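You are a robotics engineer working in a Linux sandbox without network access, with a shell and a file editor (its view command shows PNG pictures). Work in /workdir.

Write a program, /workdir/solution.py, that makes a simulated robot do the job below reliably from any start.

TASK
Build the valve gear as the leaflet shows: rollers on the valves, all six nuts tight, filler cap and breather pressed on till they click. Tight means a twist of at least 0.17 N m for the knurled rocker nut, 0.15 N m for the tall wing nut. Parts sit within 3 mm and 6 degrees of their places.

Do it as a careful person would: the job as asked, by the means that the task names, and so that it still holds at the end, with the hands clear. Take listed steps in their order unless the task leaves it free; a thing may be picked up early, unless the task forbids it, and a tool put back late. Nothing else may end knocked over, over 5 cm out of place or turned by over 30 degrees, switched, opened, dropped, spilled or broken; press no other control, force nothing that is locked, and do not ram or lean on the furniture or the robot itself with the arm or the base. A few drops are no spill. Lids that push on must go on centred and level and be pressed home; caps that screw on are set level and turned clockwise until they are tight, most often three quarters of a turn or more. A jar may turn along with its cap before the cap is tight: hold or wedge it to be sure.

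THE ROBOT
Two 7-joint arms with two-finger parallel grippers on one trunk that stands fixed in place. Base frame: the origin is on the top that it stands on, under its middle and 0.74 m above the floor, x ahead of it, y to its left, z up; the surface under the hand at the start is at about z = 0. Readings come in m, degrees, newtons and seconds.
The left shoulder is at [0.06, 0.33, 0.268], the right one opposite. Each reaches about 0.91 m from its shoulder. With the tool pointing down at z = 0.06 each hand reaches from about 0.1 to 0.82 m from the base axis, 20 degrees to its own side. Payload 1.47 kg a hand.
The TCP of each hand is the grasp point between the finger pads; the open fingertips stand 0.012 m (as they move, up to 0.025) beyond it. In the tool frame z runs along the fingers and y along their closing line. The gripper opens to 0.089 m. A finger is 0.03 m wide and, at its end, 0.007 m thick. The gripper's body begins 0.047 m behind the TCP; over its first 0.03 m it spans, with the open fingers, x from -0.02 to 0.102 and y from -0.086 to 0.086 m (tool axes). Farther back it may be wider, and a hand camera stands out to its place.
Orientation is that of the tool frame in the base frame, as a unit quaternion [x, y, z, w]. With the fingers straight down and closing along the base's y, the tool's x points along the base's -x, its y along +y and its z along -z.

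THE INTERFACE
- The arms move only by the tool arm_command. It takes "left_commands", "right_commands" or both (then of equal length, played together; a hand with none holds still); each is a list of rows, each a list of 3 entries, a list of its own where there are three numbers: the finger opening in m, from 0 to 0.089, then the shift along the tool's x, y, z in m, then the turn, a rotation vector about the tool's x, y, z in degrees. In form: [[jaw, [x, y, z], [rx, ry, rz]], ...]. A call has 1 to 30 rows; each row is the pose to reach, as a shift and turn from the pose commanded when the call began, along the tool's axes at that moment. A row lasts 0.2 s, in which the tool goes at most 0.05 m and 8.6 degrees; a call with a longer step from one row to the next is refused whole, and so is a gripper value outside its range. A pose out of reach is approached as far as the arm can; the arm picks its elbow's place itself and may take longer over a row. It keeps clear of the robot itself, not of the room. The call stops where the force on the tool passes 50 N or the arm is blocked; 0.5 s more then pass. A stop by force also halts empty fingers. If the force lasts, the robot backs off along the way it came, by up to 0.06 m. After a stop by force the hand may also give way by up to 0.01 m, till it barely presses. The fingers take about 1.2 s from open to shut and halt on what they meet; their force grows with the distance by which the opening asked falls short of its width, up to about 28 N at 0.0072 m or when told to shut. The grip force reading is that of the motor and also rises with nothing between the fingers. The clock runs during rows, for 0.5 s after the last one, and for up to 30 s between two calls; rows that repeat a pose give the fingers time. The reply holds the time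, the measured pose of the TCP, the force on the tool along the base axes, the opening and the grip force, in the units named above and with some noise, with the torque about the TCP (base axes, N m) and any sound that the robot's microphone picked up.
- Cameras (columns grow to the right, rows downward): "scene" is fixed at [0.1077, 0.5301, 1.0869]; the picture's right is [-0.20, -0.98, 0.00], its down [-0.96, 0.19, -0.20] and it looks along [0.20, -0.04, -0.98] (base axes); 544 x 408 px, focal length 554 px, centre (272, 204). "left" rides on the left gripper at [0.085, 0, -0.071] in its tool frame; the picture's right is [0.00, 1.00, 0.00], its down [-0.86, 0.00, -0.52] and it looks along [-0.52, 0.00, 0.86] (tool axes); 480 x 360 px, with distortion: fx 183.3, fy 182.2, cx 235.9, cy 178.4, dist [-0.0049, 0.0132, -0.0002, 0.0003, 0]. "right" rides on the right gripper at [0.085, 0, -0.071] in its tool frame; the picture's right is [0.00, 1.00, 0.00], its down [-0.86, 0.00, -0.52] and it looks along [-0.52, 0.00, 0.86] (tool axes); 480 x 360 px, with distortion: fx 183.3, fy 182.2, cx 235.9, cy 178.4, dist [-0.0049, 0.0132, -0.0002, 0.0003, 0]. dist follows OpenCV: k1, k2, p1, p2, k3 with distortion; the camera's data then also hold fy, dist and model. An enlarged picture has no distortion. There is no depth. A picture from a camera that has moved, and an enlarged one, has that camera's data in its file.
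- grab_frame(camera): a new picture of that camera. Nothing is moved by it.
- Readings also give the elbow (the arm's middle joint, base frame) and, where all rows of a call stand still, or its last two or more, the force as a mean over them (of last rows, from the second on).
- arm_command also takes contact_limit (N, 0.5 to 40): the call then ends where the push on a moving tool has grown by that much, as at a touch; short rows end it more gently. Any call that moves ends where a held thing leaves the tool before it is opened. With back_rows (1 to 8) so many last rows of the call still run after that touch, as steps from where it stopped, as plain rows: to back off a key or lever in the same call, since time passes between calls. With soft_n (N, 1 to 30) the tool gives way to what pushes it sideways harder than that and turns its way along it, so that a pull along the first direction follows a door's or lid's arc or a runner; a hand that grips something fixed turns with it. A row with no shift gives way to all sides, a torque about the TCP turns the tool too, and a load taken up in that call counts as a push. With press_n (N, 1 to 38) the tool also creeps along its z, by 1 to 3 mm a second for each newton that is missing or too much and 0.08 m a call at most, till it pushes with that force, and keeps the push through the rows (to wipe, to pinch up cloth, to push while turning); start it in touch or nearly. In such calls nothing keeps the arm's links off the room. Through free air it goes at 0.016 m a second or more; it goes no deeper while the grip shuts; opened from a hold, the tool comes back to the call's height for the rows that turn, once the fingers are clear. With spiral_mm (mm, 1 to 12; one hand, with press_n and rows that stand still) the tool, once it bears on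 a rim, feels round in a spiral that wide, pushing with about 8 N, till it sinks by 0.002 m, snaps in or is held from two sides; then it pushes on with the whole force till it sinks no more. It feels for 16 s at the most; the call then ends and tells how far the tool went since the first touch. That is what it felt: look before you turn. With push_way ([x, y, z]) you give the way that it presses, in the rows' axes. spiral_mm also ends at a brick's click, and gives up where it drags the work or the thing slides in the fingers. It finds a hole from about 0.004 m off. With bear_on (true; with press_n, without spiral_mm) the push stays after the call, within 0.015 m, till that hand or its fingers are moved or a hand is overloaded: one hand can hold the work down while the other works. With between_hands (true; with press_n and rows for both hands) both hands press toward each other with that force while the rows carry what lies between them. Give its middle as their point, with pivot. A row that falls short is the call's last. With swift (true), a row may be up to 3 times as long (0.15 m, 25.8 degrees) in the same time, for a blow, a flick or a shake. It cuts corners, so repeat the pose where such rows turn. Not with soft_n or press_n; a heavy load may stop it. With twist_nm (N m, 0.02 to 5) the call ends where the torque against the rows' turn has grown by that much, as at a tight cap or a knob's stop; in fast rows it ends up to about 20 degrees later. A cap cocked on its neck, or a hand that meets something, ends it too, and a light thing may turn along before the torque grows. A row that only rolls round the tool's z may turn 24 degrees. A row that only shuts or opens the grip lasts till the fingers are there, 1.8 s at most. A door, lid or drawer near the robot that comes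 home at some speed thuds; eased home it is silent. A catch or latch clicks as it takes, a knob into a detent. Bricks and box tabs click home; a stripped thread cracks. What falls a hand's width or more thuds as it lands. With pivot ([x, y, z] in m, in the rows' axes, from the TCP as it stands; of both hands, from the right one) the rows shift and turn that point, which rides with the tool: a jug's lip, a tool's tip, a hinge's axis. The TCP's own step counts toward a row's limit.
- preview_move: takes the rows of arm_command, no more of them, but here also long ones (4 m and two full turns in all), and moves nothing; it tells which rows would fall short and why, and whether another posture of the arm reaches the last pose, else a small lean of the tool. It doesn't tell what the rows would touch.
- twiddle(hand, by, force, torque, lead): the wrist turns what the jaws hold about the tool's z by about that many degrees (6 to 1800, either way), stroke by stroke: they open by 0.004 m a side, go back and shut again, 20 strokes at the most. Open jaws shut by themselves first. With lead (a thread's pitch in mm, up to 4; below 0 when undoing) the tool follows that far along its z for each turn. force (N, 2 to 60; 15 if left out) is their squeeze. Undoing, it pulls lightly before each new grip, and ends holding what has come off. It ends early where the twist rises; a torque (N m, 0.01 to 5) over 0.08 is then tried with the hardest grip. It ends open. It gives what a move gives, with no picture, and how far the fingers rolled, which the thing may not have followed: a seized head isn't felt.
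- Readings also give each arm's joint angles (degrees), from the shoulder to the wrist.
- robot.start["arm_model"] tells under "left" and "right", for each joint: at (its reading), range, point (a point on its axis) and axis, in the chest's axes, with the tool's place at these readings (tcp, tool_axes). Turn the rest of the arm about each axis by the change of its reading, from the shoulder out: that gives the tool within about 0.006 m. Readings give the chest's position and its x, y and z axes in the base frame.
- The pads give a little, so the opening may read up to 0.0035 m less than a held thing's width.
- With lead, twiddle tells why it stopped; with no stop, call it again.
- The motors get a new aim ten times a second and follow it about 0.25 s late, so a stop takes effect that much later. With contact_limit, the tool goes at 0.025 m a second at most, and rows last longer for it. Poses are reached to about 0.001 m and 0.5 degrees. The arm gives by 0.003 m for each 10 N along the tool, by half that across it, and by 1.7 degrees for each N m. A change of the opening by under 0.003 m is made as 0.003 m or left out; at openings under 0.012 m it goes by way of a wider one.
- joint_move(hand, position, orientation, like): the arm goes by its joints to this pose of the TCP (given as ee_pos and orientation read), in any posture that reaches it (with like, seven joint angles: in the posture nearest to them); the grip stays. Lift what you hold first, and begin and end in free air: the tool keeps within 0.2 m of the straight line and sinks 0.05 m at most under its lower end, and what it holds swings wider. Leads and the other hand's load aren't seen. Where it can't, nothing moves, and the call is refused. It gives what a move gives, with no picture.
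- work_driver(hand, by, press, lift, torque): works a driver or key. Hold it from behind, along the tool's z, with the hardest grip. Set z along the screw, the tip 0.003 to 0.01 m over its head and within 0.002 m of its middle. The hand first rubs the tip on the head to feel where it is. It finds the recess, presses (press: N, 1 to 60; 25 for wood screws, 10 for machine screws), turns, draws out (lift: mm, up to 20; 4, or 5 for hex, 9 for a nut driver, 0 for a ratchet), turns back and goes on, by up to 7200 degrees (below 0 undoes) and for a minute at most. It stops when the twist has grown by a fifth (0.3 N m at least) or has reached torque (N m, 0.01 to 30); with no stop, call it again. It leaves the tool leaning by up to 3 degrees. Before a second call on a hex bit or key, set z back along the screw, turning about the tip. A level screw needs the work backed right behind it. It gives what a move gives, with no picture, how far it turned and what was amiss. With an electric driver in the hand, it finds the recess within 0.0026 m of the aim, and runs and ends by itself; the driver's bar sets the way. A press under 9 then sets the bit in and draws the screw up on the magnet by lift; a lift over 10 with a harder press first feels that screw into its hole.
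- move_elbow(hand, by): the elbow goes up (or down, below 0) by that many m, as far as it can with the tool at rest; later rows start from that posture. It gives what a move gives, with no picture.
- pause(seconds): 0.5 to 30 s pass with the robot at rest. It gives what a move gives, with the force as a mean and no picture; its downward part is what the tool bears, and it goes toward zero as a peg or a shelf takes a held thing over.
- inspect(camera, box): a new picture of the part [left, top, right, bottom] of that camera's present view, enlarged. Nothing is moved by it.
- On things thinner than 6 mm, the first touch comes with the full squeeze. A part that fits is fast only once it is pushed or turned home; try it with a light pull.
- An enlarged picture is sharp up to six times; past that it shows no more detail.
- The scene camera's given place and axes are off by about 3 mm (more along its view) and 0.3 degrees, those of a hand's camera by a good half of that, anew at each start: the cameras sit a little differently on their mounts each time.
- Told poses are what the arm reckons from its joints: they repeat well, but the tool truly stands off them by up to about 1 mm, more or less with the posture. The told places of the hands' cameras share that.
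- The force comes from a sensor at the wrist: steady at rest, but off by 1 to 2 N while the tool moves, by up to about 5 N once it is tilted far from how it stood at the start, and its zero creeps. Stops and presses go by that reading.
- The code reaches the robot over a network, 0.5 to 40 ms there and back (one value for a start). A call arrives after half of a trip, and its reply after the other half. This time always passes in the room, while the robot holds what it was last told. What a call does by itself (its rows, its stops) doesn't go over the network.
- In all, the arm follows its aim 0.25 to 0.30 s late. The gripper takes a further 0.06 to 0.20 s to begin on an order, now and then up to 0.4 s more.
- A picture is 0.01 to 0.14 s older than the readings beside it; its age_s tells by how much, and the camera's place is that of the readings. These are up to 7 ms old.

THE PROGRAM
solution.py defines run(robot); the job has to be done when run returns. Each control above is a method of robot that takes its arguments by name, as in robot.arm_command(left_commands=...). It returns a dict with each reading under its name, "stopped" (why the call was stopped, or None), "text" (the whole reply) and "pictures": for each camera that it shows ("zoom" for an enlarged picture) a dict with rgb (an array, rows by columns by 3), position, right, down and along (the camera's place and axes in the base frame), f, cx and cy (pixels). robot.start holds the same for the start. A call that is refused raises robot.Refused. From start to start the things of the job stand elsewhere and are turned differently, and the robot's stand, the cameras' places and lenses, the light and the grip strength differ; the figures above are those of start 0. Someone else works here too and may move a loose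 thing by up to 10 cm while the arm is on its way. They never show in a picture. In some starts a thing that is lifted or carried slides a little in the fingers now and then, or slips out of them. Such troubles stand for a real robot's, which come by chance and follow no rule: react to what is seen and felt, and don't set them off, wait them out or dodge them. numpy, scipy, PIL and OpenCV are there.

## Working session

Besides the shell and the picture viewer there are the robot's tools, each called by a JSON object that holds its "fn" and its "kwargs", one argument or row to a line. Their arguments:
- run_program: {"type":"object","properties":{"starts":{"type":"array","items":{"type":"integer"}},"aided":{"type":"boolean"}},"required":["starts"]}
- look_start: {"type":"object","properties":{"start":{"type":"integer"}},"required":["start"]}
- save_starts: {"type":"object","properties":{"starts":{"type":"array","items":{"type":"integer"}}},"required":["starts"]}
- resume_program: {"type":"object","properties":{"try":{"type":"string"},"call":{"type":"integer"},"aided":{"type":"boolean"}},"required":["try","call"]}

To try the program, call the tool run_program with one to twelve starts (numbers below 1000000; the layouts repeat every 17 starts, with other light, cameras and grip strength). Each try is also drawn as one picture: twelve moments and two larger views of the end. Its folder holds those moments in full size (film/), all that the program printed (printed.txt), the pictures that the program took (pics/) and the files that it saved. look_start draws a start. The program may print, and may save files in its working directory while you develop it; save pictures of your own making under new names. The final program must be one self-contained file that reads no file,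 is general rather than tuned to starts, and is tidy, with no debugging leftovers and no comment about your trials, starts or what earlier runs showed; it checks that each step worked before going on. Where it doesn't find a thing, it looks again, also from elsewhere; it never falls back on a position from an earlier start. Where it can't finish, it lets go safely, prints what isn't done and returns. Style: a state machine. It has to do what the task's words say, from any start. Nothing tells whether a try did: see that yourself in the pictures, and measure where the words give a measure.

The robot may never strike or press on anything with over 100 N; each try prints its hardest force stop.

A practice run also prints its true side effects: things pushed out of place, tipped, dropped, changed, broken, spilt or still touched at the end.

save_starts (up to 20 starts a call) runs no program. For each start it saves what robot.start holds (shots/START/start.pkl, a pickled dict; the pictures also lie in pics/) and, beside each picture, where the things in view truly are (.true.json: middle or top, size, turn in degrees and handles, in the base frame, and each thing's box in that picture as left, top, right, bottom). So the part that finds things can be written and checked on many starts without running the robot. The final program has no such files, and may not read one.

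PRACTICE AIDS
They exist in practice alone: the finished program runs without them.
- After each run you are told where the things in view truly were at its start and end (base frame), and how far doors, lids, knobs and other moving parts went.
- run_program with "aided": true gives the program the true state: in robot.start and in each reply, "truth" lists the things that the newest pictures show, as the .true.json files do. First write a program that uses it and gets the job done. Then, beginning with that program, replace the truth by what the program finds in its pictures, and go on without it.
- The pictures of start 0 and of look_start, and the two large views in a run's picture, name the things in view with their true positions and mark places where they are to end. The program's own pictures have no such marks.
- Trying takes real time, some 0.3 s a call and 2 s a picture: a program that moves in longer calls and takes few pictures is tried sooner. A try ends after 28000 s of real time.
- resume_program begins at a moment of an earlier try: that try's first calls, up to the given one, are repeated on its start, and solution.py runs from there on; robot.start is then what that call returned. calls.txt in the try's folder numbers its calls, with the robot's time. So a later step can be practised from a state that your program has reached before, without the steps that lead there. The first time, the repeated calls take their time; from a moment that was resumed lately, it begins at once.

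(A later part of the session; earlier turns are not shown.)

```bash
cd /workdir; cat runs/025_start77/printed.txt | tail -5; grep -n "force on the tool passed\|overload\|50 N\|blocked" runs/025_start7[678]/trace.txt | cut -c1-330; sed -n '528,562p' runs/025_start77/log.txt | grep -v "known" | cut -c1-220
```

```text
runs/025_start76/trace.txt:183:444.3 618 l n0 joint_move [ 11.  27.  12.  35.  -7. 104. -13.] (669.0,382.2,470.2) yaw 24.3 tilt 13.6v w0.0299 F[-1.0, -0.5, 0.7] T[0.08, -0.06, 0.03] q[-16, 29, 21, 41, -10, 97, 23] stops so far: 1, the hardest at 50 N | stopped (left hand): the force on the tool passed its limit at 50 N (the read
runs/025_start76/trace.txt:184:449.6 621 l n23  (219.4,-94.3,245.5) yaw -125.9 tilt 27.1v w0.0299 F[0.4, 0.0, 0.0] T[0.01, 0.07, 0.03] q[28, 30, 56, 86, -20, 104, -36] stops so far: 1, the hardest at 50 N
runs/025_start76/trace.txt:185:452.4 625 l n9  (189.6,147.5,254.7) yaw -125.8 tilt 12.1v w0.0299 F[0.3, -0.9, -0.3] T[0.13, 0.05, -0.03] q[16, -59, 18, 154, 27, 87, -103] stops so far: 1, the hardest at 50 N
runs/025_start76/trace.txt:186:454.6 630 l n0 joint_move [  -7.  -59.  -12.  153.  -18.   90. -136.] (222.3,444.9,261.8) yaw -124.7 tilt 8.5v w0.0299 F[0.0, -0.6, -0.1] T[0.09, 0.01, 0.0] q[-6, -59, -12, 153, -18, 90, -136] stops so far: 1, the hardest at 50 N
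runs/025_start76/trace.txt:187:455.5 630 l n0 joint_move [  -9.  -59.  -14.  153.  -22.   90. -140.] (209.9,470.9,260.1) yaw -124.8 tilt 10.6v w0.0299 F[0.4, -0.5, 0.0] T[0.08, 0.06, 0.0] q[-8, -59, -15, 153, -22, 90, -139] stops so far: 1, the hardest at 50 N
runs/025_start76/trace.txt:188:456.5 631 l n2  (209.3,470.1,260.4) yaw -124.8 tilt 10.7v w0.0299 F[0.2, -0.2, -0.2] T[0.03, 0.05, 0.01] q[-8, -59, -15, 153, -22, 90, -139] stops so far: 1, the hardest at 50 N
runs/025_start76/trace.txt:189:464.7 650 l n10  (410.6,639.7,141.6) yaw -124.2 tilt 10.7v w0.0399 F[-0.1, -0.4, 0.1] T[0.07, -0.01, -0.01] q[0, 8, -38, 125, -8, 49, -157] stops so far: 1, the hardest at 50 N
runs/025_start76/trace.txt:190:467.6 653 l n10  (383.8,716.1,112.9) yaw -74.6 tilt 26.6v w0.0399 F[0.1, -0.8, -0.2] T[0.11, 0.04, -0.02] q[-27, 40, -35, 86, 25, 89, -145] stops so far: 1, the hardest at 50 N
runs/025_start76/trace.txt:191:475.1 670 l n13  (371.2,623.8,74.4) yaw -1.0 tilt 0.4v w0.032 F[0.1, -0.1, 0.0] T[0.03, 0.04, 0.01] q[19, 15, -62, 136, 22, 38, -60] stops so far: 1, the hardest at 50 N
runs/025_start76/trace.txt:192:477.8 672 l n10 {'contact_limit': 10} (371.2,623.7,114.6) yaw -1.1 tilt 0.4v w0.032 F[0.2, -0.2, 0.1] T[0.03, 0.04, 0.0] q[30, 6, -74, 136, 8, 43, -50] stops so far: 1, the hardest at 50 N
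runs/025_start76/trace.txt:193:480.1 674 l n8  (280.7,426.6,147.4) yaw -1.3 tilt 6.1v w0.0399 F[0.1, -0.3, -0.4] T[0.06, 0.03, 0.0] q[13, -44, -34, 161, -26, 67, -1] stops so far: 1, the hardest at 50 N
runs/025_start76/trace.txt:194:482.9 677 l n10  (236.8,498.9,105.3) yaw -46.6 tilt 30.0v w0.0399 F[0.0, -0.6, -0.1] T[0.08, 0.01, 0.04] q[0, -72, -78, 163, -44, 65, -74] stops so far: 1, the hardest at 50 N
runs/025_start76/trace.txt:195:489.3 693 l n10  (308.5,452.8,150.9) yaw -91.5 tilt 6.3v w0.0399 F[0.1, -0.2, 0.0] T[0.03, 0.03, 0.01] q[32, -56, -51, 159, -49, 72, -75] stops so far: 1, the hardest at 50 N
runs/025_start76/trace.txt:196:491.0 695 l n4  (330.8,503.9,149.8) yaw -91.3 tilt 6.1v w0.0399 F[0.0, -0.3, 0.4] T[0.04, 0.02, 0.0] q[35, -51, -60, 151, -52, 70, -80] stops so far: 1, the hardest at 50 N
runs/025_start76/trace.txt:197:492.5 698 l n3  (331.0,503.9,199.7) yaw -91.3 tilt 6.2v w0.0399 F[0.0, -0.5, 0.0] T[0.07, 0.03, 0.0] q[34, -53, -52, 147, -47, 77, -82] stops so far: 1, the hardest at 50 N
runs/025_start76/trace.txt:198:494.8 699 l n0 joint_move [ -42.    6.   -3.  113.    9.   87. -137.] (355.7,568.9,199.9) yaw -87.1 tilt 27.9v w0.0399 F[-0.2, -0.6, -0.1] T[0.08, 0.01, -0.02] q[-41, 6, -3, 113, 9, 87, -137] stops so far: 1, the hardest at 50 N
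runs/025_start76/trace.txt:199:496.3 700 l n5  (355.8,568.6,113.4) yaw -87.0 tilt 28.1v w0.0399 F[0.1, -0.5, 0.1] T[0.09, 0.02, -0.02] q[-41, 13, -3, 120, 10, 74, -139] stops so far: 1, the hardest at 50 N
runs/025_start76/trace.txt:200:498.3 1201 l n7  (288.7,544.4,127.7) yaw -90.9 tilt 22.0v w0.0399 F[0.0, -0.4, 0.2] T[0.08, 0.02, 0.03] q[-45, -22, -11, 158, 25, 46, -162] stops so far: 1, the hardest at 50 N
runs/025_start76/trace.txt:201:506.6 1211 l n6  (303.0,425.4,84.3) yaw -70.9 tilt 5.7v w0.032 F[0.1, -0.6, 0.0] T[0.09, 0.03, 0.01] q[-40, -32, 21, 172, 25, 37, -112] stops so far: 1, the hardest at 50 N
runs/025_start76/trace.txt:202:509.0 1214 l n2  (302.3,425.1,67.0) yaw -70.9 tilt 5.8v w0.032 F[0.3, -0.6, 0.3] T[0.1, 0.06, 0.02] q[-39, -27, 21, 173, 26, 31, -113] stops so far: 1, the hardest at 50 N
runs/025_start76/trace.txt:203:511.1 1215 l n6 {'contact_limit': 5} (303.3,425.6,54.5) yaw -70.9 tilt 5.7v w0.032 F[0.2, -0.6, 0.2] T[0.1, 0.05, 0.01] q[-39, -23, 21, 173, 27, 28, -114] stops so far: 1, the hardest at 50 N
runs/025_start76/trace.txt:204:513.5 1216 l n8 {'contact_limit': 5} (304.1,424.9,39.6) yaw -70.9 tilt 5.7v w0.032 F[0.1, -0.5, 0.4] T[0.07, 0.04, 0.01] q[-38, -18, 21, 173, 28, 22, -114] stops so far: 1, the hardest at 50 N
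runs/025_start76/trace.txt:205:515.2 1218 l n2  (304.1,425.0,39.7) yaw -70.9 tilt 5.7v w0.0207 F[0.1, -0.5, 0.7] T[0.09, 0.02, 0.01] q[-38, -18, 21, 173, 28, 22, -114] stops so far: 1, the hardest at 50 N
runs/025_start76/trace.txt:206:518.1 1220 l n10 {'contact_limit': 12} (303.7,425.5,68.0) yaw -71.0 tilt 5.4v w0.0213 F[-2.0, 0.2, -6.1] T[0.28, 0.08, -0.03] q[-39, -27, 20, 172, 25, 32, -112] stops so far: 1, the hardest at 50 N
runs/025_start76/trace.txt:207:519.4 1221 l n2  (303.8,425.2,95.0) yaw -70.9 tilt 5.7v w0.0207 F[0.1, -0.4, -0.4] T[0.06, 0.02, 0.01] q[-40, -34, 20, 171, 24, 40, -112] stops so far: 1, the hardest at 50 N
runs/025_start76/trace.txt:208:525.7 1228 l n14  (424.9,294.1,76.5) yaw -59.4 tilt 33.6v w0.0207 F[0.0, -0.8, -0.2] T[0.11, 0.02, 0.03] q[-23, -5, 18, 155, 67, 36, -123] stops so far: 1, the hardest at 50 N
runs/025_start76/trace.txt:209:529.9 1231 l n17 {'contact_limit': 3} (425.3,294.7,36.1) yaw -59.5 tilt 33.7v w0.0207 F[0.2, -0.7, 0.5] T[0.11, 0.0, 0.03] q[-22, 4, 18, 153, 76, 30, -134] stops so far: 1, the hardest at 50 N | stopped in row 17 (left hand): the force on the tool changed by as much as was asked; the commanded pose
runs/025_start76/trace.txt:210:531.5 1232 l n2  (425.3,294.7,36.1) yaw -59.5 tilt 33.7v w0.032 F[0.1, -0.6, 0.2] T[0.11, 0.03, 0.02] q[-22, 4, 18, 153, 76, 30, -134] stops so far: 1, the hardest at 50 N
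runs/025_start76/trace.txt:211:533.5 1233 l n6  (425.1,294.9,86.3) yaw -59.5 tilt 33.7v w0.032 F[-0.1, -0.7, 0.2] T[0.11, 0.0, 0.04] q[-23, -7, 17, 155, 65, 37, -121] stops so far: 1, the hardest at 50 N
runs/025_start76/trace.txt:212:539.2 1239 l n4  (424.7,294.8,199.7) yaw -59.5 tilt 33.7v w0.032 F[0.0, -0.8, 0.1] T[0.11, 0.01, 0.03] q[-25, -26, 14, 151, 49, 55, -102] stops so far: 1, the hardest at 50 N
runs/025_start76/trace.txt:213:544.0 1242 l n0 joint_move [-17. -38.   5. 158. -23.  57.  89.] (329.9,460.9,200.2) yaw 89.4 tilt 22.3v w0.032 F[0.2, 0.1, -0.1] T[-0.01, 0.04, 0.02] q[-18, -38, 6, 158, -22, 57, 88] stops so far: 1, the hardest at 50 N
runs/025_start76/trace.txt:214:546.0 1243 l n6  (328.4,461.7,74.8) yaw 89.8 tilt 22.9v w0.068 F[0.3, 0.0, 0.4] T[-0.02, 0.06, 0.02] q[-28, -19, 12, 167, -38, 30, 106] stops so far: 1, the hardest at 50 N
runs/025_start76/trace.txt:215:548.0 1245 l n2  (329.2,461.6,57.0) yaw 89.6 tilt 22.9v w0.068 F[0.2, -0.3, 0.1] T[0.03, 0.04, 0.02] q[-31, -14, 14, 166, -44, 27, 112] stops so far: 1, the hardest at 50 N
runs/025_start76/trace.txt:216:550.0 1246 l n6 {'contact_limit': 5} (328.6,461.4,45.1) yaw 89.6 tilt 22.9v w0.068 F[-0.1, -0.2, 0.4] T[-0.01, 0.0, 0.0] q[-33, -11, 15, 166, -50, 25, 117] stops so far: 1, the hardest at 50 N
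runs/025_start76/trace.txt:217:552.5 1247 l n8 {'contact_limit': 5} (329.4,462.0,30.1) yaw 89.6 tilt 22.9v w0.068 F[0.2, -0.1, 0.4] T[-0.01, 0.04, 0.02] q[-36, -6, 16, 164, -58, 24, 124] stops so far: 1, the hardest at 50 N
runs/025_start76/trace.txt:218:554.6 1249 l n2  (329.5,462.0,30.3) yaw 89.6 tilt 22.9v w0.0609 F[0.1, 0.0, 0.5] T[-0.02, 0.04, 0.02] q[-36, -6, 16, 164, -58, 24, 124] stops so far: 1, the hardest at 50 N
runs/025_start76/trace.txt:219:557.5 1251 l n10 {'contact_limit': 12} (328.8,462.0,59.9) yaw 89.6 tilt 22.9v w0.0609 F[0.2, 0.0, -0.4] T[0.0, 0.04, 0.02] q[-31, -15, 14, 166, -43, 27, 111] stops so far: 1, the hardest at 50 N
runs/025_start76/trace.txt:220:558.7 1252 l n2  (328.8,462.0,85.0) yaw 89.6 tilt 22.5v w0.0609 F[-0.1, 0.0, -0.2] T[-0.01, -0.01, 0.0] q[-27, -21, 11, 167, -35, 32, 103] stops so far: 1, the hardest at 50 N
runs/025_start76/trace.txt:221:565.4 1259 l n15  (104.0,572.4,67.3) yaw 179.7 tilt 23.0v w0.0609 F[0.4, -0.4, -0.5] T[0.06, 0.07, -0.02] q[-61, -18, -5, 165, -30, 48, 138] stops so far: 1, the hardest at 50 N
runs/025_start76/trace.txt:222:569.6 1262 l n16 {'contact_limit': 3} (104.8,572.6,26.2) yaw 179.9 tilt 22.7v w0.0609 F[0.2, -0.7, 0.5] T[0.08, 0.03, -0.03] q[-63, -7, -5, 165, -37, 38, 145] stops so far: 1, the hardest at 50 N | stopped in row 16 (left hand): the force on the tool changed by as much as was asked; the commanded p
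runs/025_start76/trace.txt:223:571.4 1263 l n2  (104.8,572.7,26.2) yaw 179.9 tilt 22.7v w0.0721 F[0.0, -0.6, -0.1] T[0.09, 0.02, -0.04] q[-63, -7, -5, 165, -37, 38, 145] stops so far: 1, the hardest at 50 N
runs/025_start76/trace.txt:224:573.5 1264 l n6  (104.9,573.1,76.0) yaw 179.9 tilt 22.7v w0.0721 F[-0.1, -0.2, -0.5] T[0.03, 0.04, -0.01] q[-60, -20, -5, 164, -30, 49, 138] stops so far: 1, the hardest at 50 N
runs/025_start76/trace.txt:225:579.7 1268 l n19  (450.5,263.6,145.8) yaw 135.0 tilt 6.0v w0.0399 F[-0.3, -0.1, 0.3] T[0.02, -0.03, 0.01] q[-18, -12, 26, 144, 13, 42, 134] stops so far: 1, the hardest at 50 N
runs/025_start76/trace.txt:226:584.6 1273 l n10  (468.7,215.0,124.4) yaw 86.2 tilt 21.7v w0.0399 F[0.2, -0.3, -0.2] T[0.05, 0.05, -0.01] q[-10, 17, 31, 114, -14, 73, 116] stops so far: 1, the hardest at 50 N
runs/025_start76/trace.txt:227:604.6 1297 l n8  (430.2,284.2,74.4) yaw 119.8 tilt 0.7v w0.032 F[-0.1, -0.6, -0.3] T[0.09, -0.01, 0.0] q[-18, -2, 25, 149, 1, 33, 126] stops so far: 1, the hardest at 50 N
runs/025_start76/trace.txt:228:606.6 1299 l n2  (429.5,284.2,56.3) yaw 119.7 tilt 0.7v w0.032 F[-0.3, -0.3, 0.0] T[0.05, -0.05, 0.01] q[-18, 1, 25, 149, -1, 30, 128] stops so far: 1, the hardest at 50 N
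runs/025_start76/trace.txt:229:608.7 1300 l n6 {'contact_limit': 5} (429.9,284.5,44.0) yaw 119.7 tilt 0.7v w0.032 F[0.1, -0.7, 0.2] T[0.1, 0.03, 0.01] q[-18, 3, 24, 150, -4, 27, 130] stops so far: 1, the hardest at 50 N
runs/025_start76/trace.txt:230:611.0 1301 l n7 {'contact_limit': 5} (430.1,283.9,29.3) yaw 119.7 tilt 0.7v w0.032 F[-0.4, -0.3, 0.1] T[0.05, -0.05, 0.0] q[-17, 6, 24, 150, -7, 24, 132] stops so far: 1, the hardest at 50 N
runs/025_start76/trace.txt:231:612.9 1303 l n2  (430.2,284.0,29.4) yaw 119.7 tilt 0.3v w0.0207 F[-0.4, -0.4, 0.4] T[0.05, -0.03, -0.01] q[-18, 6, 24, 149, -6, 25, 131] stops so far: 1, the hardest at 50 N
runs/025_start76/trace.txt:232:615.8 1305 l n10 {'contact_limit': 12} (429.6,284.6,59.1) yaw 119.7 tilt 0.3v w0.0207 F[-0.1, -0.3, -0.6] T[0.05, 0.0, 0.0] q[-18, 0, 25, 149, 0, 30, 127] stops so far: 1, the hardest at 50 N
runs/025_start76/trace.txt:233:617.2 1306 l n2  (429.7,284.4,84.6) yaw 119.7 tilt 0.3v w0.0207 F[-0.4, -0.6, -0.3] T[0.09, -0.05, 0.01] q[-17, -4, 25, 148, 3, 35, 124] stops so far: 1, the hardest at 50 N
runs/025_start76/trace.txt:234:621.3 1311 l n4  (429.4,284.3,199.8) yaw 119.7 tilt 0.3v w0.0207 F[-0.2, -0.7, -0.9] T[0.1, -0.02, 0.01] q[-16, -18, 22, 139, 8, 58, 120] stops so far: 1, the hardest at 50 N
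runs/025_start76/trace.txt:235:627.4 1315 l n0 joint_move [  47.  -49.  -21.  158.  -17.   69. -141.] (291.0,231.8,200.0) yaw -179.5 tilt 0.4v w0.0207 F[-0.4, -0.9, -0.5] T[0.13, -0.04, 0.0] q[48, -49, -22, 158, -17, 69, -141] stops so far: 1, the hardest at 50 N
runs/025_start76/trace.txt:236:628.6 1316 l n2  (290.8,232.6,177.8) yaw -180.0 tilt 0.5v w0.0207 F[0.0, -0.5, -0.4] T[0.07, 0.01, 0.01] q[47, -48, -23, 161, -18, 65, -141] stops so far: 1, the hardest at 50 N
runs/025_start76/trace.txt:237:629.8 1317 l n2  (290.9,232.6,178.0) yaw -180.0 tilt 0.4v w0.0207 F[0.1, -0.4, -0.2] T[0.06, 0.03, 0.01] q[47, -48, -23, 161, -18, 65, -141] stops so far: 1, the hardest at 50 N
runs/025_start76/trace.txt:238:633.2 1319 l n13 {'contact_limit': 4} (291.0,232.7,135.2) yaw 179.9 tilt 0.5v w0.0207 F[-0.1, -0.5, -0.2] T[0.08, -0.01, 0.0] q[46, -43, -25, 166, -21, 55, -140] stops so far: 1, the hardest at 50 N
runs/025_start76/trace.txt:239:635.6 1322 l n2  (290.1,233.1,135.4) yaw 179.9 tilt 0.5v w0.0207 F[0.3, -0.4, -0.3] T[0.07, 0.05, 0.01] q[46, -43, -25, 166, -21, 56, -140] stops so far: 1, the hardest at 50 N
runs/025_start76/trace.txt:240:640.1 1325 l n18 {'contact_limit': 6} (290.4,232.6,107.4) yaw 179.9 tilt 0.5v w0.0207 F[0.0, -0.2, 0.6] T[0.04, 0.01, 0.0] q[46, -38, -27, 169, -23, 48, -140] stops so far: 1, the hardest at 50 N | stopped in row 18 (left hand): the force on the tool changed by as much as was asked; the commanded p
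runs/025_start76/trace.txt:241:641.8 1326 l n2  (290.4,232.6,107.3) yaw 179.9 tilt 0.5v w0.0281 F[0.0, -0.5, 0.2] T[0.07, 0.0, 0.0] q[46, -38, -27, 169, -23, 48, -140] stops so far: 1, the hardest at 50 N
runs/025_start76/trace.txt:242:643.8 1327 l n6  (290.4,232.8,157.6) yaw 179.9 tilt 0.5v w0.0281 F[-0.1, -0.3, -0.1] T[0.04, -0.01, 0.0] q[47, -46, -24, 164, -20, 61, -141] stops so far: 1, the hardest at 50 N
runs/025_start76/trace.txt:243:648.3 1331 l n9  (232.4,353.5,137.2) yaw -133.6 tilt 12.9v w0.0399 F[0.1, -0.3, -0.3] T[0.05, 0.03, 0.0] q[22, -55, -19, 171, -24, 76, -113] stops so far: 1, the hardest at 50 N
runs/025_start76/trace.txt:244:652.0 1334 l n10  (207.2,439.1,107.9) yaw -84.1 tilt 27.6v w0.0399 F[0.2, -1.0, -0.2] T[0.12, 0.04, -0.04] q[4, -37, -53, 160, -16, 72, -114] stops so far: 1, the hardest at 50 N
runs/025_start76/trace.txt:245:673.8 1363 l n4  (206.7,438.9,200.5) yaw -84.3 tilt 27.5v w0.0399 F[-0.1, -0.5, -0.4] T[0.04, 0.02, -0.01] q[1, -47, -42, 151, -12, 90, -109] stops so far: 1, the hardest at 50 N
runs/025_start76/trace.txt:246:676.0 1364 l n0 joint_move [  13.  -45.  -36.  152.   46.   70. -109.] (372.3,271.2,337.7) yaw -81.7 tilt 67.6v w0.0399 F[-0.2, -1.1, -0.1] T[0.05, 0.0, 0.08] q[13, -46, -36, 152, 46, 70, -108] stops so far: 1, the hardest at 50 N
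runs/025_start76/trace.txt:247:679.4 1366 l n0 joint_move [  35.  -43.  -23.  155.  163.   30. -108.] (489.9,215.9,401.1) yaw 67.9 tilt 83.4 w0.0399 F[-0.2, -0.6, 1.1] T[0.06, 0.17, 0.11] q[30, -42, -19, 155, 162, 31, -103] stops so far: 1, the hardest at 50 N
runs/025_start76/trace.txt:248:681.7 1367 l n0 joint_move [  35.  -43.  -23.  155.  163.  -34. -108.] (319.6,292.2,197.8) yaw 50.6 tilt 32.2v w0.0399 F[-0.4, -0.4, 0.2] T[0.06, -0.03, 0.05] q[37, -44, -24, 155, 161, -35, -105] stops so far: 1, the hardest at 50 N
runs/025_start76/trace.txt:249:683.3 1368 l n0 joint_move [  35.  -43.  -23.  155.  163.  -67. -108.] (188.7,351.1,200.1) yaw 48.0 tilt 0.3v w0.0399 F[-0.1, -0.4, 0.1] T[0.06, 0.0, 0.01] q[37, -44, -24, 155, 162, -67, -106] stops so far: 1, the hardest at 50 N
runs/025_start76/trace.txt:250:685.3 1369 l n6  (187.9,351.4,74.0) yaw 48.0 tilt 0.1v w0.032 F[-0.1, -0.2, 0.3] T[0.03, 0.0, 0.01] q[39, -27, -34, 168, 156, -38, -105] stops so far: 1, the hardest at 50 N
< truncated lines 69-985 >
...8.0 tilt 24.0v w0.03 F[-0.2, 0.0, -0.7] T[0.0, -0.08, 0.09] q[151, -45, 4, 150, -9, 97, -24] stops so far: 1, the hardest at 50 N
runs/025_start78/trace.txt:1232:4423.4 6356 l n1  (-68.0,223.1,270.5) yaw -178.0 tilt 23.9v w0.03 F[-0.1, -0.2, -0.7] T[0.03, -0.07, 0.09] q[151, -45, 4, 146, -9, 100, -25] stops so far: 1, the hardest at 50 N
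runs/025_start78/trace.txt:1233:4425.4 6357 l n0 joint_move [131. -42.   3. 105. -11. 102. -39.] (-78.6,121.3,528.7) yaw -169.1 tilt 18.5v w0.03 F[0.3, -0.1, -0.6] T[-0.01, 0.03, 0.02] q[127, -42, 4, 105, -9, 102, -41] stops so far: 1, the hardest at 50 N
runs/025_start78/trace.txt:1234:4427.2 6359 l n0 joint_move [ 99. -30.   2.  57. -14. 105. -60.] (70.3,108.0,781.5) yaw -158.2 tilt 48.4v w0.03 F[-0.7, -1.2, -0.6] T[0.08, -0.13, 0.09] q[97, -29, 2, 56, -12, 106, -61] stops so far: 1, the hardest at 50 N
runs/025_start78/trace.txt:1235:4429.8 6360 l n0 joint_move [ 58.   9.   1.  32. -18. 109. -88.] (357.9,-5.5,691.8) yaw -133.1 tilt 33.1v w0.03 F[-0.1, -0.3, -0.4] T[0.02, -0.07, 0.08] q[64, 10, -8, 31, -15, 110, -89] stops so far: 1, the hardest at 50 N
runs/025_start78/trace.txt:1236:4431.2 6361 l n0 joint_move [  37.   36.    0.   34.  -20.  111. -101.] (570.6,52.8,431.6) yaw -132.0 tilt 19.0v w0.03 F[-0.2, -0.3, -0.3] T[0.06, -0.05, 0.07] q[38, 36, -2, 34, -19, 111, -102] stops so far: 1, the hardest at 50 N
runs/025_start78/trace.txt:1237:4432.6 6362 l n0 joint_move [  27.   51.   -0.   36.  -21.  112. -108.] (625.4,148.3,269.9) yaw -133.5 tilt 28.2v w0.03 F[-0.4, -0.6, -0.9] T[0.13, -0.03, 0.01] q[28, 50, -4, 38, -19, 112, -109] stops so far: 1, the hardest at 50 N
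runs/025_start78/trace.txt:1238:4433.7 6363 l n2  (626.3,147.0,254.0) yaw -133.6 tilt 28.0v w0.03 F[-0.4, -0.1, 0.3] T[0.0, -0.12, 0.03] q[28, 48, -3, 44, -19, 107, -107] stops so far: 2, the hardest at 50 N | stopped in row 2 (left hand): the force on the tool passed its limit at 50 N (the readings are from after the stop); the
runs/025_start78/trace.txt:1239:4436.9 6365 l n8  (577.7,163.0,248.2) yaw -87.9 tilt 24.3v w0.03 F[-0.2, -0.3, -0.9] T[0.1, -0.03, 0.05] q[33, 22, -8, 86, -19, 83, -58] stops so far: 2, the hardest at 50 N
runs/025_start78/trace.txt:1240:4439.1 6367 l n0 joint_move [  6.  11.  -6.  72. -12.  82. -74.] (631.4,376.8,452.7) yaw -73.4 tilt 19.5v w0.03 F[-0.4, 0.3, -0.4] T[-0.01, -0.07, 0.04] q[6, 11, -7, 72, -11, 82, -75] stops so far: 2, the hardest at 50 N
runs/025_start78/trace.txt:1241:4441.6 6368 l n0 joint_move [-31.   6.  -4.  67.  -2.  81. -96.] (520.4,654.8,536.3) yaw -60.4 tilt 25.5v w0.03 F[-0.5, -0.3, -1.1] T[0.08, -0.12, 0.07] q[-29, 6, -6, 67, -2, 81, -96] stops so far: 2, the hardest at 50 N
runs/025_start78/trace.txt:1242:4443.9 6369 l n0 joint_move [ -58.   12.   -3.   77.    6.   81. -113.] (361.8,819.0,398.0) yaw -51.4 tilt 11.7v w0.03 F[-0.4, -0.2, -1.2] T[0.05, -0.1, 0.07] q[-57, 12, -4, 77, 6, 80, -113] stops so far: 2, the hardest at 50 N
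runs/025_start78/trace.txt:1243:4445.2 6370 l n0 joint_move [ -77.   19.   -2.   87.   11.   80. -124.] (214.1,855.5,256.1) yaw -42.7 tilt 12.1v w0.03 F[-0.4, 0.0, -0.3] T[-0.03, -0.05, 0.04] q[-76, 19, -3, 87, 12, 80, -124] stops so far: 2, the hardest at 50 N
runs/025_start78/trace.txt:1244:4447.1 6372 l n2  (214.3,856.7,254.7) yaw -42.8 tilt 12.0v w0.03 F[0.0, -0.7, -0.7] T[0.09, -0.04, 0.07] q[-76, 20, -3, 87, 11, 80, -124] stops so far: 2, the hardest at 50 N
runs/025_start78/trace.txt:1245:4451.8 6375 l n17  (249.8,345.9,137.8) yaw 1.8 tilt 6.3v w0.0399 F[-0.3, -0.6, -1.2] T[0.09, -0.04, 0.04] q[-44, -64, 41, 168, 34, 77, -33] stops so far: 2, the hardest at 50 N
runs/025_start78/trace.txt:1246:4457.0 6381 l n20  (306.5,326.5,137.5) yaw 136.4 tilt 6.0v w0.0399 F[-0.4, -0.8, -1.0] T[0.12, -0.08, 0.07] q[-56, -68, 52, 165, 54, 78, 90] stops so far: 2, the hardest at 50 N
runs/025_start78/trace.txt:1247:4465.5 6391 l n10 {'contact_limit': 10} (303.5,329.9,176.8) yaw 136.8 tilt 6.1v w0.0399 F[-0.5, -0.2, -1.5] T[0.03, -0.12, 0.05] q[-55, -68, 43, 162, 46, 82, 93] stops so far: 2, the hardest at 50 N
runs/025_start78/trace.txt:1248:4466.8 6393 l n1  (304.0,330.3,200.1) yaw 136.8 tilt 6.1v w0.0399 F[-0.5, -0.6, -1.3] T[0.09, -0.1, 0.05] q[-56, -68, 40, 159, 43, 85, 94] stops so far: 2, the hardest at 50 N
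runs/025_start78/trace.txt:1249:4469.4 6394 l n0 joint_move [ 16.   8.   2. 104.  -6.  90. 109.] (468.5,222.5,241.9) yaw 87.8 tilt 21.9v w0.0399 F[-0.1, -0.2, -1.1] T[0.06, 0.03, 0.02] q[15, 8, 3, 104, -6, 90, 110] stops so far: 2, the hardest at 50 N
runs/025_start78/trace.txt:1250:4470.5 6395 l n2  (468.1,222.7,242.9) yaw 87.9 tilt 21.9v w0.03 F[-0.4, -0.6, -1.5] T[0.13, 0.02, 0.0] q[15, 8, 3, 104, -6, 90, 110] stops so far: 2, the hardest at 50 N
runs/025_start78/trace.txt:1251:4477.5 6403 l n12  (381.7,609.9,241.2) yaw 137.2 tilt 21.8v w0.03 F[-0.6, -0.7, -1.1] T[0.15, -0.09, 0.03] q[-12, -21, -22, 139, -31, 49, 121] stops so far: 2, the hardest at 50 N
runs/025_start78/trace.txt:1252:4480.7 6406 l n10  (102.9,561.6,263.8) yaw 137.0 tilt 6.2v w0.03 F[-0.2, -0.2, -0.8] T[0.03, -0.07, 0.05] q[-28, -62, -37, 146, -26, 91, 90] stops so far: 2, the hardest at 50 N
runs/025_start78/trace.txt:1253:4483.3 6409 l n7  (74.9,753.1,258.3) yaw 138.3 tilt 12.1v w0.03 F[-0.3, -1.0, -1.3] T[0.2, -0.09, 0.09] q[-12, -47, -64, 128, -38, 69, 80] stops so far: 2, the hardest at 50 N
runs/025_start78/trace.txt:1254:4488.0 6413 l n17  (504.4,340.6,226.5) yaw 89.0 tilt 28.0v w0.03 F[-0.5, -0.4, -1.2] T[0.13, -0.01, -0.01] q[16, 8, -6, 108, -21, 82, 108] stops so far: 2, the hardest at 50 N
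runs/025_start78/trace.txt:1255:4493.5 6422 l n0 joint_move [ 29. -15.  -2.  92. -16.  84. 115.] (483.5,189.4,511.7) yaw 89.9 tilt 24.0v w0.03 F[-0.3, -0.4, -1.3] T[0.08, -0.13, 0.08] q[27, -15, 0, 92, -16, 84, 114] stops so far: 2, the hardest at 50 N
runs/025_start78/trace.txt:1256:4494.8 6423 l n0 joint_move [ 43. -35.   2.  83. -11.  86. 121.] (306.4,142.6,710.4) yaw 75.0 tilt 47.0v w0.03 F[-0.5, -0.2, -0.1] T[0.01, -0.09, 0.08] q[44, -34, 2, 83, -12, 86, 122] stops so far: 2, the hardest at 50 N
runs/025_start78/trace.txt:1257:4496.2 6424 l n0 joint_move [ 69. -56.  10.  97.  -1.  90. 135.] (54.5,127.6,671.4) yaw 47.2 tilt 48.8v w0.03 F[-0.4, 0.1, -1.0] T[-0.06, -0.13, 0.05] q[65, -56, 11, 97, 2, 90, 132] stops so far: 2, the hardest at 50 N
runs/025_start78/trace.txt:1258:4498.0 6426 l n0 joint_move [ 89. -57.  17. 136.   7.  93. 145.] (-25.8,121.9,368.1) yaw 45.6 tilt 10.3v w0.03 F[-0.4, -0.5, -1.3] T[0.06, -0.11, 0.07] q[84, -58, 19, 136, 9, 93, 142] stops so far: 2, the hardest at 50 N
runs/025_start78/trace.txt:1259:4499.4 6427 l n0 joint_move [ 95. -55.  19. 151.   9.  94. 149.] (-26.1,174.5,254.4) yaw 44.1 tilt 11.7v w0.03 F[-0.5, -0.7, -0.8] T[0.12, -0.1, 0.07] q[91, -57, 22, 151, 11, 94, 146] stops so far: 2, the hardest at 50 N
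runs/025_start78/trace.txt:1260:4500.6 6428 l n2  (-25.7,173.5,256.0) yaw 44.1 tilt 12.2v w0.03 F[-0.1, -0.8, -0.6] T[0.14, -0.05, 0.08] q[91, -56, 22, 150, 11, 94, 146] stops so far: 2, the hardest at 50 N
runs/025_start78/trace.txt:1261:4505.1 6432 l n16  (515.2,181.3,255.7) yaw 44.1 tilt 12.4v w0.03 F[-0.3, -0.7, -0.7] T[0.11, -0.08, 0.07] q[82, -5, -57, 117, -18, 63, 77] stops so far: 2, the hardest at 50 N
runs/025_start78/trace.txt:1262:4511.0 6439 l n23  (-33.8,794.8,257.3) yaw 44.0 tilt 12.2v w0.03 F[-0.3, -0.4, -0.9] T[0.09, -0.06, 0.07] q[13, -95, -54, 112, -78, 113, -8] stops so far: 2, the hardest at 50 N
runs/025_start78/trace.txt:1263:4513.7 6442 l n7  (61.9,856.4,238.3) yaw 43.7 tilt 28.7v w0.03 F[0.0, -0.8, -0.9] T[0.06, -0.06, 0.06] q[54, -77, -73, 55, -64, 132, -9] stops so far: 2, the hardest at 50 N
runs/025_start78/trace.txt:1264:4517.3 6446 l n11  (383.8,803.0,259.3) yaw 44.7 tilt 13.2v w0.03 F[-0.6, -0.1, -0.8] T[0.0, -0.13, 0.06] q[73, -77, -70, 77, -68, 108, 24] stops so far: 2, the hardest at 50 N
runs/025_start78/trace.txt:1265:4522.1 6451 l n18  (297.1,175.5,221.5) yaw 44.4 tilt 30.1v w0.03 F[0.0, -0.7, -1.8] T[0.17, -0.1, 0.11] q[77, -38, -18, 152, -40, 79, 121] stops so far: 2, the hardest at 50 N
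runs/025_start78/trace.txt:1266:4528.9 6460 l n10  (129.2,71.3,181.2) yaw 76.5 tilt 45.1v w0.03 F[-0.4, -0.7, -1.3] T[0.18, 0.02, -0.06] q[78, 3, -11, 125, 8, 97, 152] stops so far: 2, the hardest at 50 N
runs/025_start78/trace.txt:1267:4530.4 6462 l n1  (129.0,72.3,199.7) yaw 76.5 tilt 45.0v w0.03 F[0.3, 0.0, -1.2] T[0.09, 0.12, 0.04] q[78, 1, -10, 124, 8, 100, 152] stops so far: 2, the hardest at 50 N
runs/025_start78/trace.txt:1268:4532.2 6464 l n0 joint_move [ 71. -45.  -9. 123.  25. 130. 144.] (25.7,208.4,435.0) yaw 66.2 tilt 39.0v w0.03 F[-0.2, -0.8, -1.2] T[0.14, 0.08, -0.08] q[74, -46, -10, 124, 24, 129, 146] stops so far: 2, the hardest at 50 N
runs/025_start78/trace.txt:1269:4534.1 6466 l n0 joint_move [102. -91.  21. 136.  36. 140. 131.] (-84.3,442.8,334.5) yaw 4.6 tilt 10.5v w0.03 F[-0.2, -1.2, -1.1] T[0.2, -0.04, 0.05] q[98, -92, 21, 136, 36, 142, 128] stops so far: 2, the hardest at 50 N
runs/025_start78/trace.txt:1270:4535.4 6468 l n0 joint_move [ 121. -100.   37.  143.   37.  136.  127.] (-57.4,464.9,255.2) yaw -13.7 tilt 12.2v w0.03 F[0.0, -0.7, -1.2] T[0.09, -0.05, 0.08] q[119, -102, 37, 143, 37, 137, 124] stops so far: 2, the hardest at 50 N
runs/025_start78/trace.txt:1271:4536.6 6469 l n2  (-57.5,464.7,254.7) yaw -13.2 tilt 11.8v w0.03 F[-0.4, -0.6, -1.4] T[0.09, -0.11, 0.09] q[119, -102, 37, 143, 37, 138, 125] stops so far: 2, the hardest at 50 N
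runs/025_start78/trace.txt:1272:4539.4 6473 l n0 joint_move [ 76. -83.  28.  87.  30. 123.  76.] (-230.6,399.1,520.5) yaw -34.4 tilt 41.8v w0.03 F[-1.1, -0.7, -1.2] T[-0.01, -0.17, 0.13] q[108, -58, 50, 90, 4, 112, 109] stops so far: 2, the hardest at 50 N
runs/025_start78/trace.txt:1273:4541.6 6474 l n0 joint_move [ 47. -65.  22.  60.  26. 114.  44.] (-223.6,264.1,701.0) yaw -32.1 tilt 61.7v w0.03 F[-0.4, -0.8, -0.6] T[0.0, -0.11, 0.09] q[46, -65, 22, 60, 26, 114, 44] stops so far: 2, the hardest at 50 N
runs/025_start78/trace.txt:1274:4543.9 6476 l n0 joint_move [ 18. -40.  15.  44.  22. 105.  12.] (3.0,134.9,840.0) yaw -37.8 tilt 67.1v w0.03 F[-0.1, -0.6, -0.8] T[-0.05, -0.13, 0.1] q[18, -40, 16, 45, 22, 104, 12] stops so far: 2, the hardest at 50 N
runs/025_start78/trace.txt:1275:4545.2 6478 l n0 joint_move [  4. -25.  12.  41.  20. 100.  -4.] (202.4,146.3,858.9) yaw -42.0 tilt 62.9v w0.03 F[0.1, -0.1, -1.4] T[-0.07, -0.18, 0.06] q[6, -25, 12, 41, 18, 100, -4] stops so far: 2, the hardest at 50 N
runs/025_start78/trace.txt:1276:4547.2 6480 l n0 joint_move [-11.  -9.   9.  40.  18.  96. -20.] (412.0,248.4,817.2) yaw -36.9 tilt 54.4v w0.03 F[-0.1, -0.4, -1.1] T[-0.02, -0.16, 0.11] q[-9, -8, 9, 39, 16, 96, -19] stops so far: 2, the hardest at 50 N
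runs/025_start78/trace.txt:1277:4549.3 6482 l n0 joint_move [-25.   8.   6.  42.  15.  91. -36.] (566.7,441.3,695.3) yaw -27.7 tilt 42.0v w0.03 F[-0.2, -0.1, -0.9] T[-0.01, -0.14, 0.1] q[-18, 8, -3, 42, 18, 91, -37] stops so far: 2, the hardest at 50 N
runs/025_start78/trace.txt:1278:4550.7 6483 l n0 joint_move [-40.  27.   3.  45.  13.  86. -52.] (602.6,671.8,500.2) yaw -19.4 tilt 26.7v w0.03 F[-0.6, -0.9, -0.3] T[0.11, -0.1, 0.1] q[-39, 27, 3, 44, 14, 87, -52] stops so far: 2, the hardest at 50 N
runs/025_start78/trace.txt:1279:4552.1 6484 l n0 joint_move [-54.  46.   0.  48.  11.  82. -68.] (501.7,859.2,255.0) yaw -13.3 tilt 11.9v w0.03 F[-0.4, -0.1, -1.0] T[0.02, -0.1, 0.07] q[-53, 46, -1, 48, 12, 82, -69] stops so far: 2, the hardest at 50 N
runs/025_start78/trace.txt:1280:4554.1 6486 l n2  (503.2,859.7,254.5) yaw -13.4 tilt 11.8v w0.03 F[-0.3, -0.8, -1.6] T[0.11, -0.11, 0.1] q[-53, 46, -1, 48, 12, 82, -69] stops so far: 2, the hardest at 50 N
runs/025_start78/trace.txt:1281:4559.1 6490 l n18  (602.1,229.7,264.1) yaw -13.1 tilt 6.6v w0.03 F[0.1, -0.4, -1.1] T[0.06, 0.02, 0.02] q[-7, 21, 20, 84, -3, 81, 0] stops so far: 2, the hardest at 50 N
runs/025_start78/trace.txt:1282:4562.9 6494 l n12  (379.9,554.0,263.2) yaw -13.0 tilt 6.6v w0.03 F[-0.3, -0.6, -1.2] T[0.08, -0.05, 0.03] q[-31, -11, -3, 122, -2, 76, -46] stops so far: 2, the hardest at 50 N
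runs/025_start78/trace.txt:1283:4566.8 6499 l n13  (122.1,909.7,253.2) yaw 33.9 tilt 15.6v w0.03 F[-0.2, -0.8, -1.4] T[0.08, -0.09, 0.07] q[-70, 36, -30, 65, 26, 96, -64] stops so far: 2, the hardest at 50 N
runs/025_start78/trace.txt:1284:4568.3 6501 l n2  (121.5,909.4,253.4) yaw 33.9 tilt 15.6v w0.03 F[-0.1, -0.7, -1.1] T[0.08, -0.07, 0.07] q[-70, 36, -30, 65, 26, 96, -64] stops so far: 2, the hardest at 50 N
2117 cpu342 IDENTIFY 6 
2117 cpu342 CHOOSE 6 
2117 cpu342 MEASURE 6 gasket
2117 cpu342 PLAN 6 gasket
  preview (286.4,538.9,89.2) yaw 85.1 tilt 6.5v left hand would fall short: row 1 (row 1: the arm would meet the robot's body; short by 0.478 m and 25.0 degrees; another posture of the arm reaches the last pose)
  plan move (286.4,538.9,89.2) yaw 85.1 tilt 6.5v G (-42.9,-4.4,25.2) yaw -90.0 tilt 11.3v w 0.008199999999999999 open 0.012 7.0
2117 cpu343 PICK 6 gasket
  swing (-14.7,177.5,245.8) yaw 101.5 tilt 20.0v [ 35. -95.  46. 145.  32. 119. 152.] -> (285.5,539.0,134.2) yaw 85.1 tilt 6.5v [-46. -29.  -1. 148.   6.  63.  36.] 1
  pre-grasp 896 <(245.2,540.6,61.0) yaw 175.3 tilt 6.7 m552 e0.39 t0.93> [ 0.   0.3 -0.1]
TROUBLE PICK the gasket is no longer where it was
2125 cpu343 RECOVER 6 gasket
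2128 cpu343 CHOOSE 6 gasket
2128 cpu343 MEASURE 6 gasket
  examined gasket [899, 901] <(245.3,543.0,62.6) yaw 175.6 tilt 5.9 m1922 e0.55 t0.89> from (245.2,540.3,61.1) yaw 175.4 tilt 6.7
  third view 903 <(245.3,543.0,62.4) yaw 175.6 tilt 6.0 m2465 e0.49 t0.83>
2138 cpu345 PLAN 6 gasket
  plan seat (287.4,541.4,88.0) yaw 85.8 tilt 6.0v G (-42.9,-4.0,24.0) yaw -90.0 tilt 0.0v w 0.008199999999999999 open 0.012 2.8
2138 cpu345 PICK 6 gasket
  pre-grasp 906 <(245.6,541.1,62.5) yaw 175.4 tilt 5.9 m550 e0.41 t0.89> [ 0.3 -1.9  0. ]
  gripped 0.0087 [0.1 0.8 0.7] [-0.1  0.1 -0.3]
  true [ 1.1  1.1 15.2] yaw 0 tilt 17/6.0
  hold 913 <(246.0,541.0,117.9) yaw 175.5 tilt 6.0 m305 e0.27 t0.75> [-0.1  0.  -0.1] [ 0. -0.  0.] <(246.1,541.4,118.5) yaw 175.5 tilt 5.3 m316 e0.28 t0.76> [ 0.4  0.1 -0.6] [-0.2 -0.8 -0. ]
TROUBLE PICK the gasket does not show in the fingers
2152 cpu346 RECOVER 6 gasket
  holding 0.0087 thud, thudthud (288.0,539.5,143.0) yaw 85.8 tilt 6.1v
2157 cpu346 FIT 6 gasket
  true [ 1.3  1.7 14.3] yaw 0 tilt 17/0.2
  hold 920 <(239.9,543.3,80.7) yaw 179.9 tilt 0.1 m297 e0.28 t0.74> [0.  0.2 0. ] [-0.  -0.   0.1] <(240.2,545.8,77.2) yaw -179.8 tilt 5.4 m338 e0.29 t0.78> [2.5 0.5 3.5] [-0.2  5.2 -0.3]
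TROUBLE FIT the gasket does not show in the fingers
2164 cpu346 RECOVER 6 gasket
  holding 0.0087  (282.7,547.2,104.1) yaw 90.0 tilt 0.5v
2168 cpu346 LAY_DOWN 6 gasket
  laid (79.5,622.4,1.4) yaw 179.9 tilt 0.1 [ 1.1 -1.1 -0.1]
2180 cpu346 CHOOSE 6 gasket
```

```bash
cd /workdir; grep -B1 "passed its limit" runs/02[345]_*/trace.txt | sed 's/stops so far.*passed its limit at/ STOP/; s/stops so far.*//; s/(the readings.*//; s/runs.//; s/trace.txt//; s/ F\[.*q\[/ q[/' | cut -c1-190
```

```text
024_start52/-172.2 263 l n2  (315.4,371.1,91.4) yaw 14.6 tilt 1.7v w0.0158 q[41, -48, -57, 166, -50, 56, 43] 
024_start52/:173.3 264 l n6  (314.9,371.5,102.1) yaw 14.4 tilt 1.9v w0.0166 q[40, -50, -54, 166, -49, 58, 42]  STOP 50 N 
--
024_start56/-420.9 586 l n2  (315.1,212.1,92.4) yaw -164.9 tilt 0.6v w0.0156 q[42, -24, -19, 164, -12, 40, -132] 
024_start56/:422.1 587 l n6  (315.7,213.0,108.5) yaw -164.9 tilt 0.6v w0.016 q[41, -28, -18, 163, -12, 44, -132]  STOP 50 N 
--
024_start59/-451.7 593 l n5 {'press_n': 6, 'push_way': [-0.6023064289933939, 0.048675507611295646, 0.7967795558070054], 'spiral_mm': 3} (276.7,231.3,111.8) yaw -1.8 tilt 36.9v w0.0207 q[0, -
024_start59/:456.0 598 l n25 {'press_n': 6, 'push_way': [-0.5989188562774171, 0.045503543038451444, 0.799515872992087]} (277.4,231.0,108.8) yaw -1.4 tilt 36.4v w0.0213 q[-2, -40, 53, 166, -1
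--
024_start66/-136.1 251 l n2  (315.3,431.6,91.7) yaw -15.4 tilt 0.7v w0.0156 q[-9, -26, -15, 166, -11, 39, -29] 
024_start66/:137.3 252 l n6  (314.9,431.2,110.1) yaw -15.4 tilt 0.8v w0.0156 q[-9, -30, -14, 165, -11, 44, -29]  STOP 50 N 
--
025_start70/-220.5 420 l n13  (327.0,294.0,255.0) yaw -170.4 tilt 11.8v w0.0301 q[34, -34, -24, 139, -8, 84, -153] 
025_start70/:224.9 427 l n10  (546.4,382.1,237.3) yaw -129.4 tilt 24.5v w0.0301 q[19, 29, -37, 81, 17, 100, -150] the left wrist leant on something, up to 142 N | heard: click | hardest pres
--
025_start70/-425.5 662 l n0 joint_move [ 32.  42.  33.  47. -56. 100.  58.] (599.7,-36.4,359.3) yaw 1.6 tilt 35.1v w0.0295 q[32, 41, 33, 48, -56, 100, 58] hardest press of base, trunk or arm
025_start70/:426.7 663 l n0 joint_move [  3.  26.  27.  54. -44. 100.  76.] (637.6,63.9,393.2) yaw 18.4 tilt 35.0v w0.0295 q[23, 36, 30, 51, -52, 99, 64] hardest press of base, trunk or arm 
025_start70/:427.9 664 l n0 joint_move [-10.  22.  22.  73. -38.  98.  75.] (638.2,88.7,390.6) yaw 21.9 tilt 35.0v w0.0295 q[20, 32, 29, 56, -50, 97, 66] hardest press of base, trunk or arm 
025_start70/:429.1 665 l n0 joint_move [ -6.  26.  24.  69. -41.  98.  32.] (637.5,112.9,391.3) yaw 16.2 tilt 37.4v w0.0295 q[16, 27, 29, 65, -50, 93, 62] hardest press of base, trunk or arm
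025_start70/:430.4 667 l n0 joint_move [-15.  11.  21.  85. -37.  94.  63.] (633.4,174.6,392.7) yaw 21.7 tilt 37.5v w0.0295 q[11, 22, 27, 70, -47, 93, 63] hardest press of base, trunk or arm
--
025_start71/-1210.1 2149 l n0 joint_move [ -1.  33. -44.  50.  29.  87. -42.] (667.1,575.6,423.7) yaw -9.4 tilt 17.4v w0.03 q[0, 34, -45, 50, 30, 87, -42] 
025_start71/:1211.3 2149 l n0 joint_move [ 14.  35. -25.  31.   9. 100. -11.] (670.6,543.8,431.3) yaw -6.8 tilt 17.8v w0.03 q[5, 31, -45, 53, 27, 86, -36]  STOP 50 N 
--
025_start76/-443.2 618 l n0 joint_move [-18.  33.  18.  38.  -9.  99.  30.] (669.9,428.8,451.7) yaw 36.4 tilt 11.1v w0.0299 q[-17, 34, 18, 36, -10, 100, 30] 
025_start76/:444.3 618 l n0 joint_move [ 11.  27.  12.  35.  -7. 104. -13.] (669.0,382.2,470.2) yaw 24.3 tilt 13.6v w0.0299 q[-16, 29, 21, 41, -10, 97, 23]  STOP 50 N 
--
025_start77/-1587.2 2421 l n0 joint_move [-20.  26.  -6.  25.   6. 119. -33.] (536.4,513.4,549.7) yaw -11.7 tilt 9.3v w0.03 q[-22, 25, -1, 27, 3, 119, -32] 
025_start77/:1588.5 2423 l n0 joint_move [  1.  53.   1.  30.   6. 122. -20.] (592.1,446.7,461.5) yaw -16.3 tilt 3.2v w0.03 q[-14, 32, 1, 32, 3, 117, -28]  STOP 83 N 
025_start77/:1590.0 2424 l n0 joint_move [  19.   15.    4.   86.  -22.   88. -107.] (600.0,445.4,460.0) yaw -22.2 tilt 4.5v w0.03 q[-15, 25, 2, 45, 3, 108, -34]  STOP 50 N 
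--
025_start77/-2063.2 3279 l n0 joint_move [-4. 24. -0. 46. -9. 96. 47.] (650.5,413.3,486.6) yaw 55.0 tilt 17.2v w0.03 q[-4, 23, 1, 48, -10, 95, 48] 
025_start77/:2064.3 3280 l n0 joint_move [ 15.  46.  -0.  48.  -2. 115.  60.] (650.5,400.7,476.5) yaw 56.3 tilt 16.0v w0.03 q[-4, 22, 1, 51, -9, 94, 51]  STOP 50 N 
025_start77/:2066.1 3281 l n11  (619.5,358.5,419.0) yaw 41.2 tilt 7.0v w0.03 q[-4, 16, 4, 67, -5, 92, 40]  STOP 50 N 
--
025_start78/-3150.7 5120 l n2  (607.3,172.0,247.4) yaw -59.3 tilt 24.2v w0.03 q[19, 48, 2, 43, -9, 113, -39] 
025_start78/:3152.7 5122 l n0 joint_move [ -6.  39.   4.  19.  -3. 109. -32.] (660.1,285.3,381.3) yaw -42.4 tilt 4.3v w0.03 q[6, 38, 0, 37, -4, 106, -38]  STOP 50 N 
--
025_start78/-4432.6 6362 l n0 joint_move [  27.   51.   -0.   36.  -21.  112. -108.] (625.4,148.3,269.9) yaw -133.5 tilt 28.2v w0.03 q[28, 50, -4, 38, -19, 112, -109] 
025_start78/:4433.7 6363 l n2  (626.3,147.0,254.0) yaw -133.6 tilt 28.0v w0.03 q[28, 48, -3, 44, -19, 107, -107]  STOP 50 N 
```

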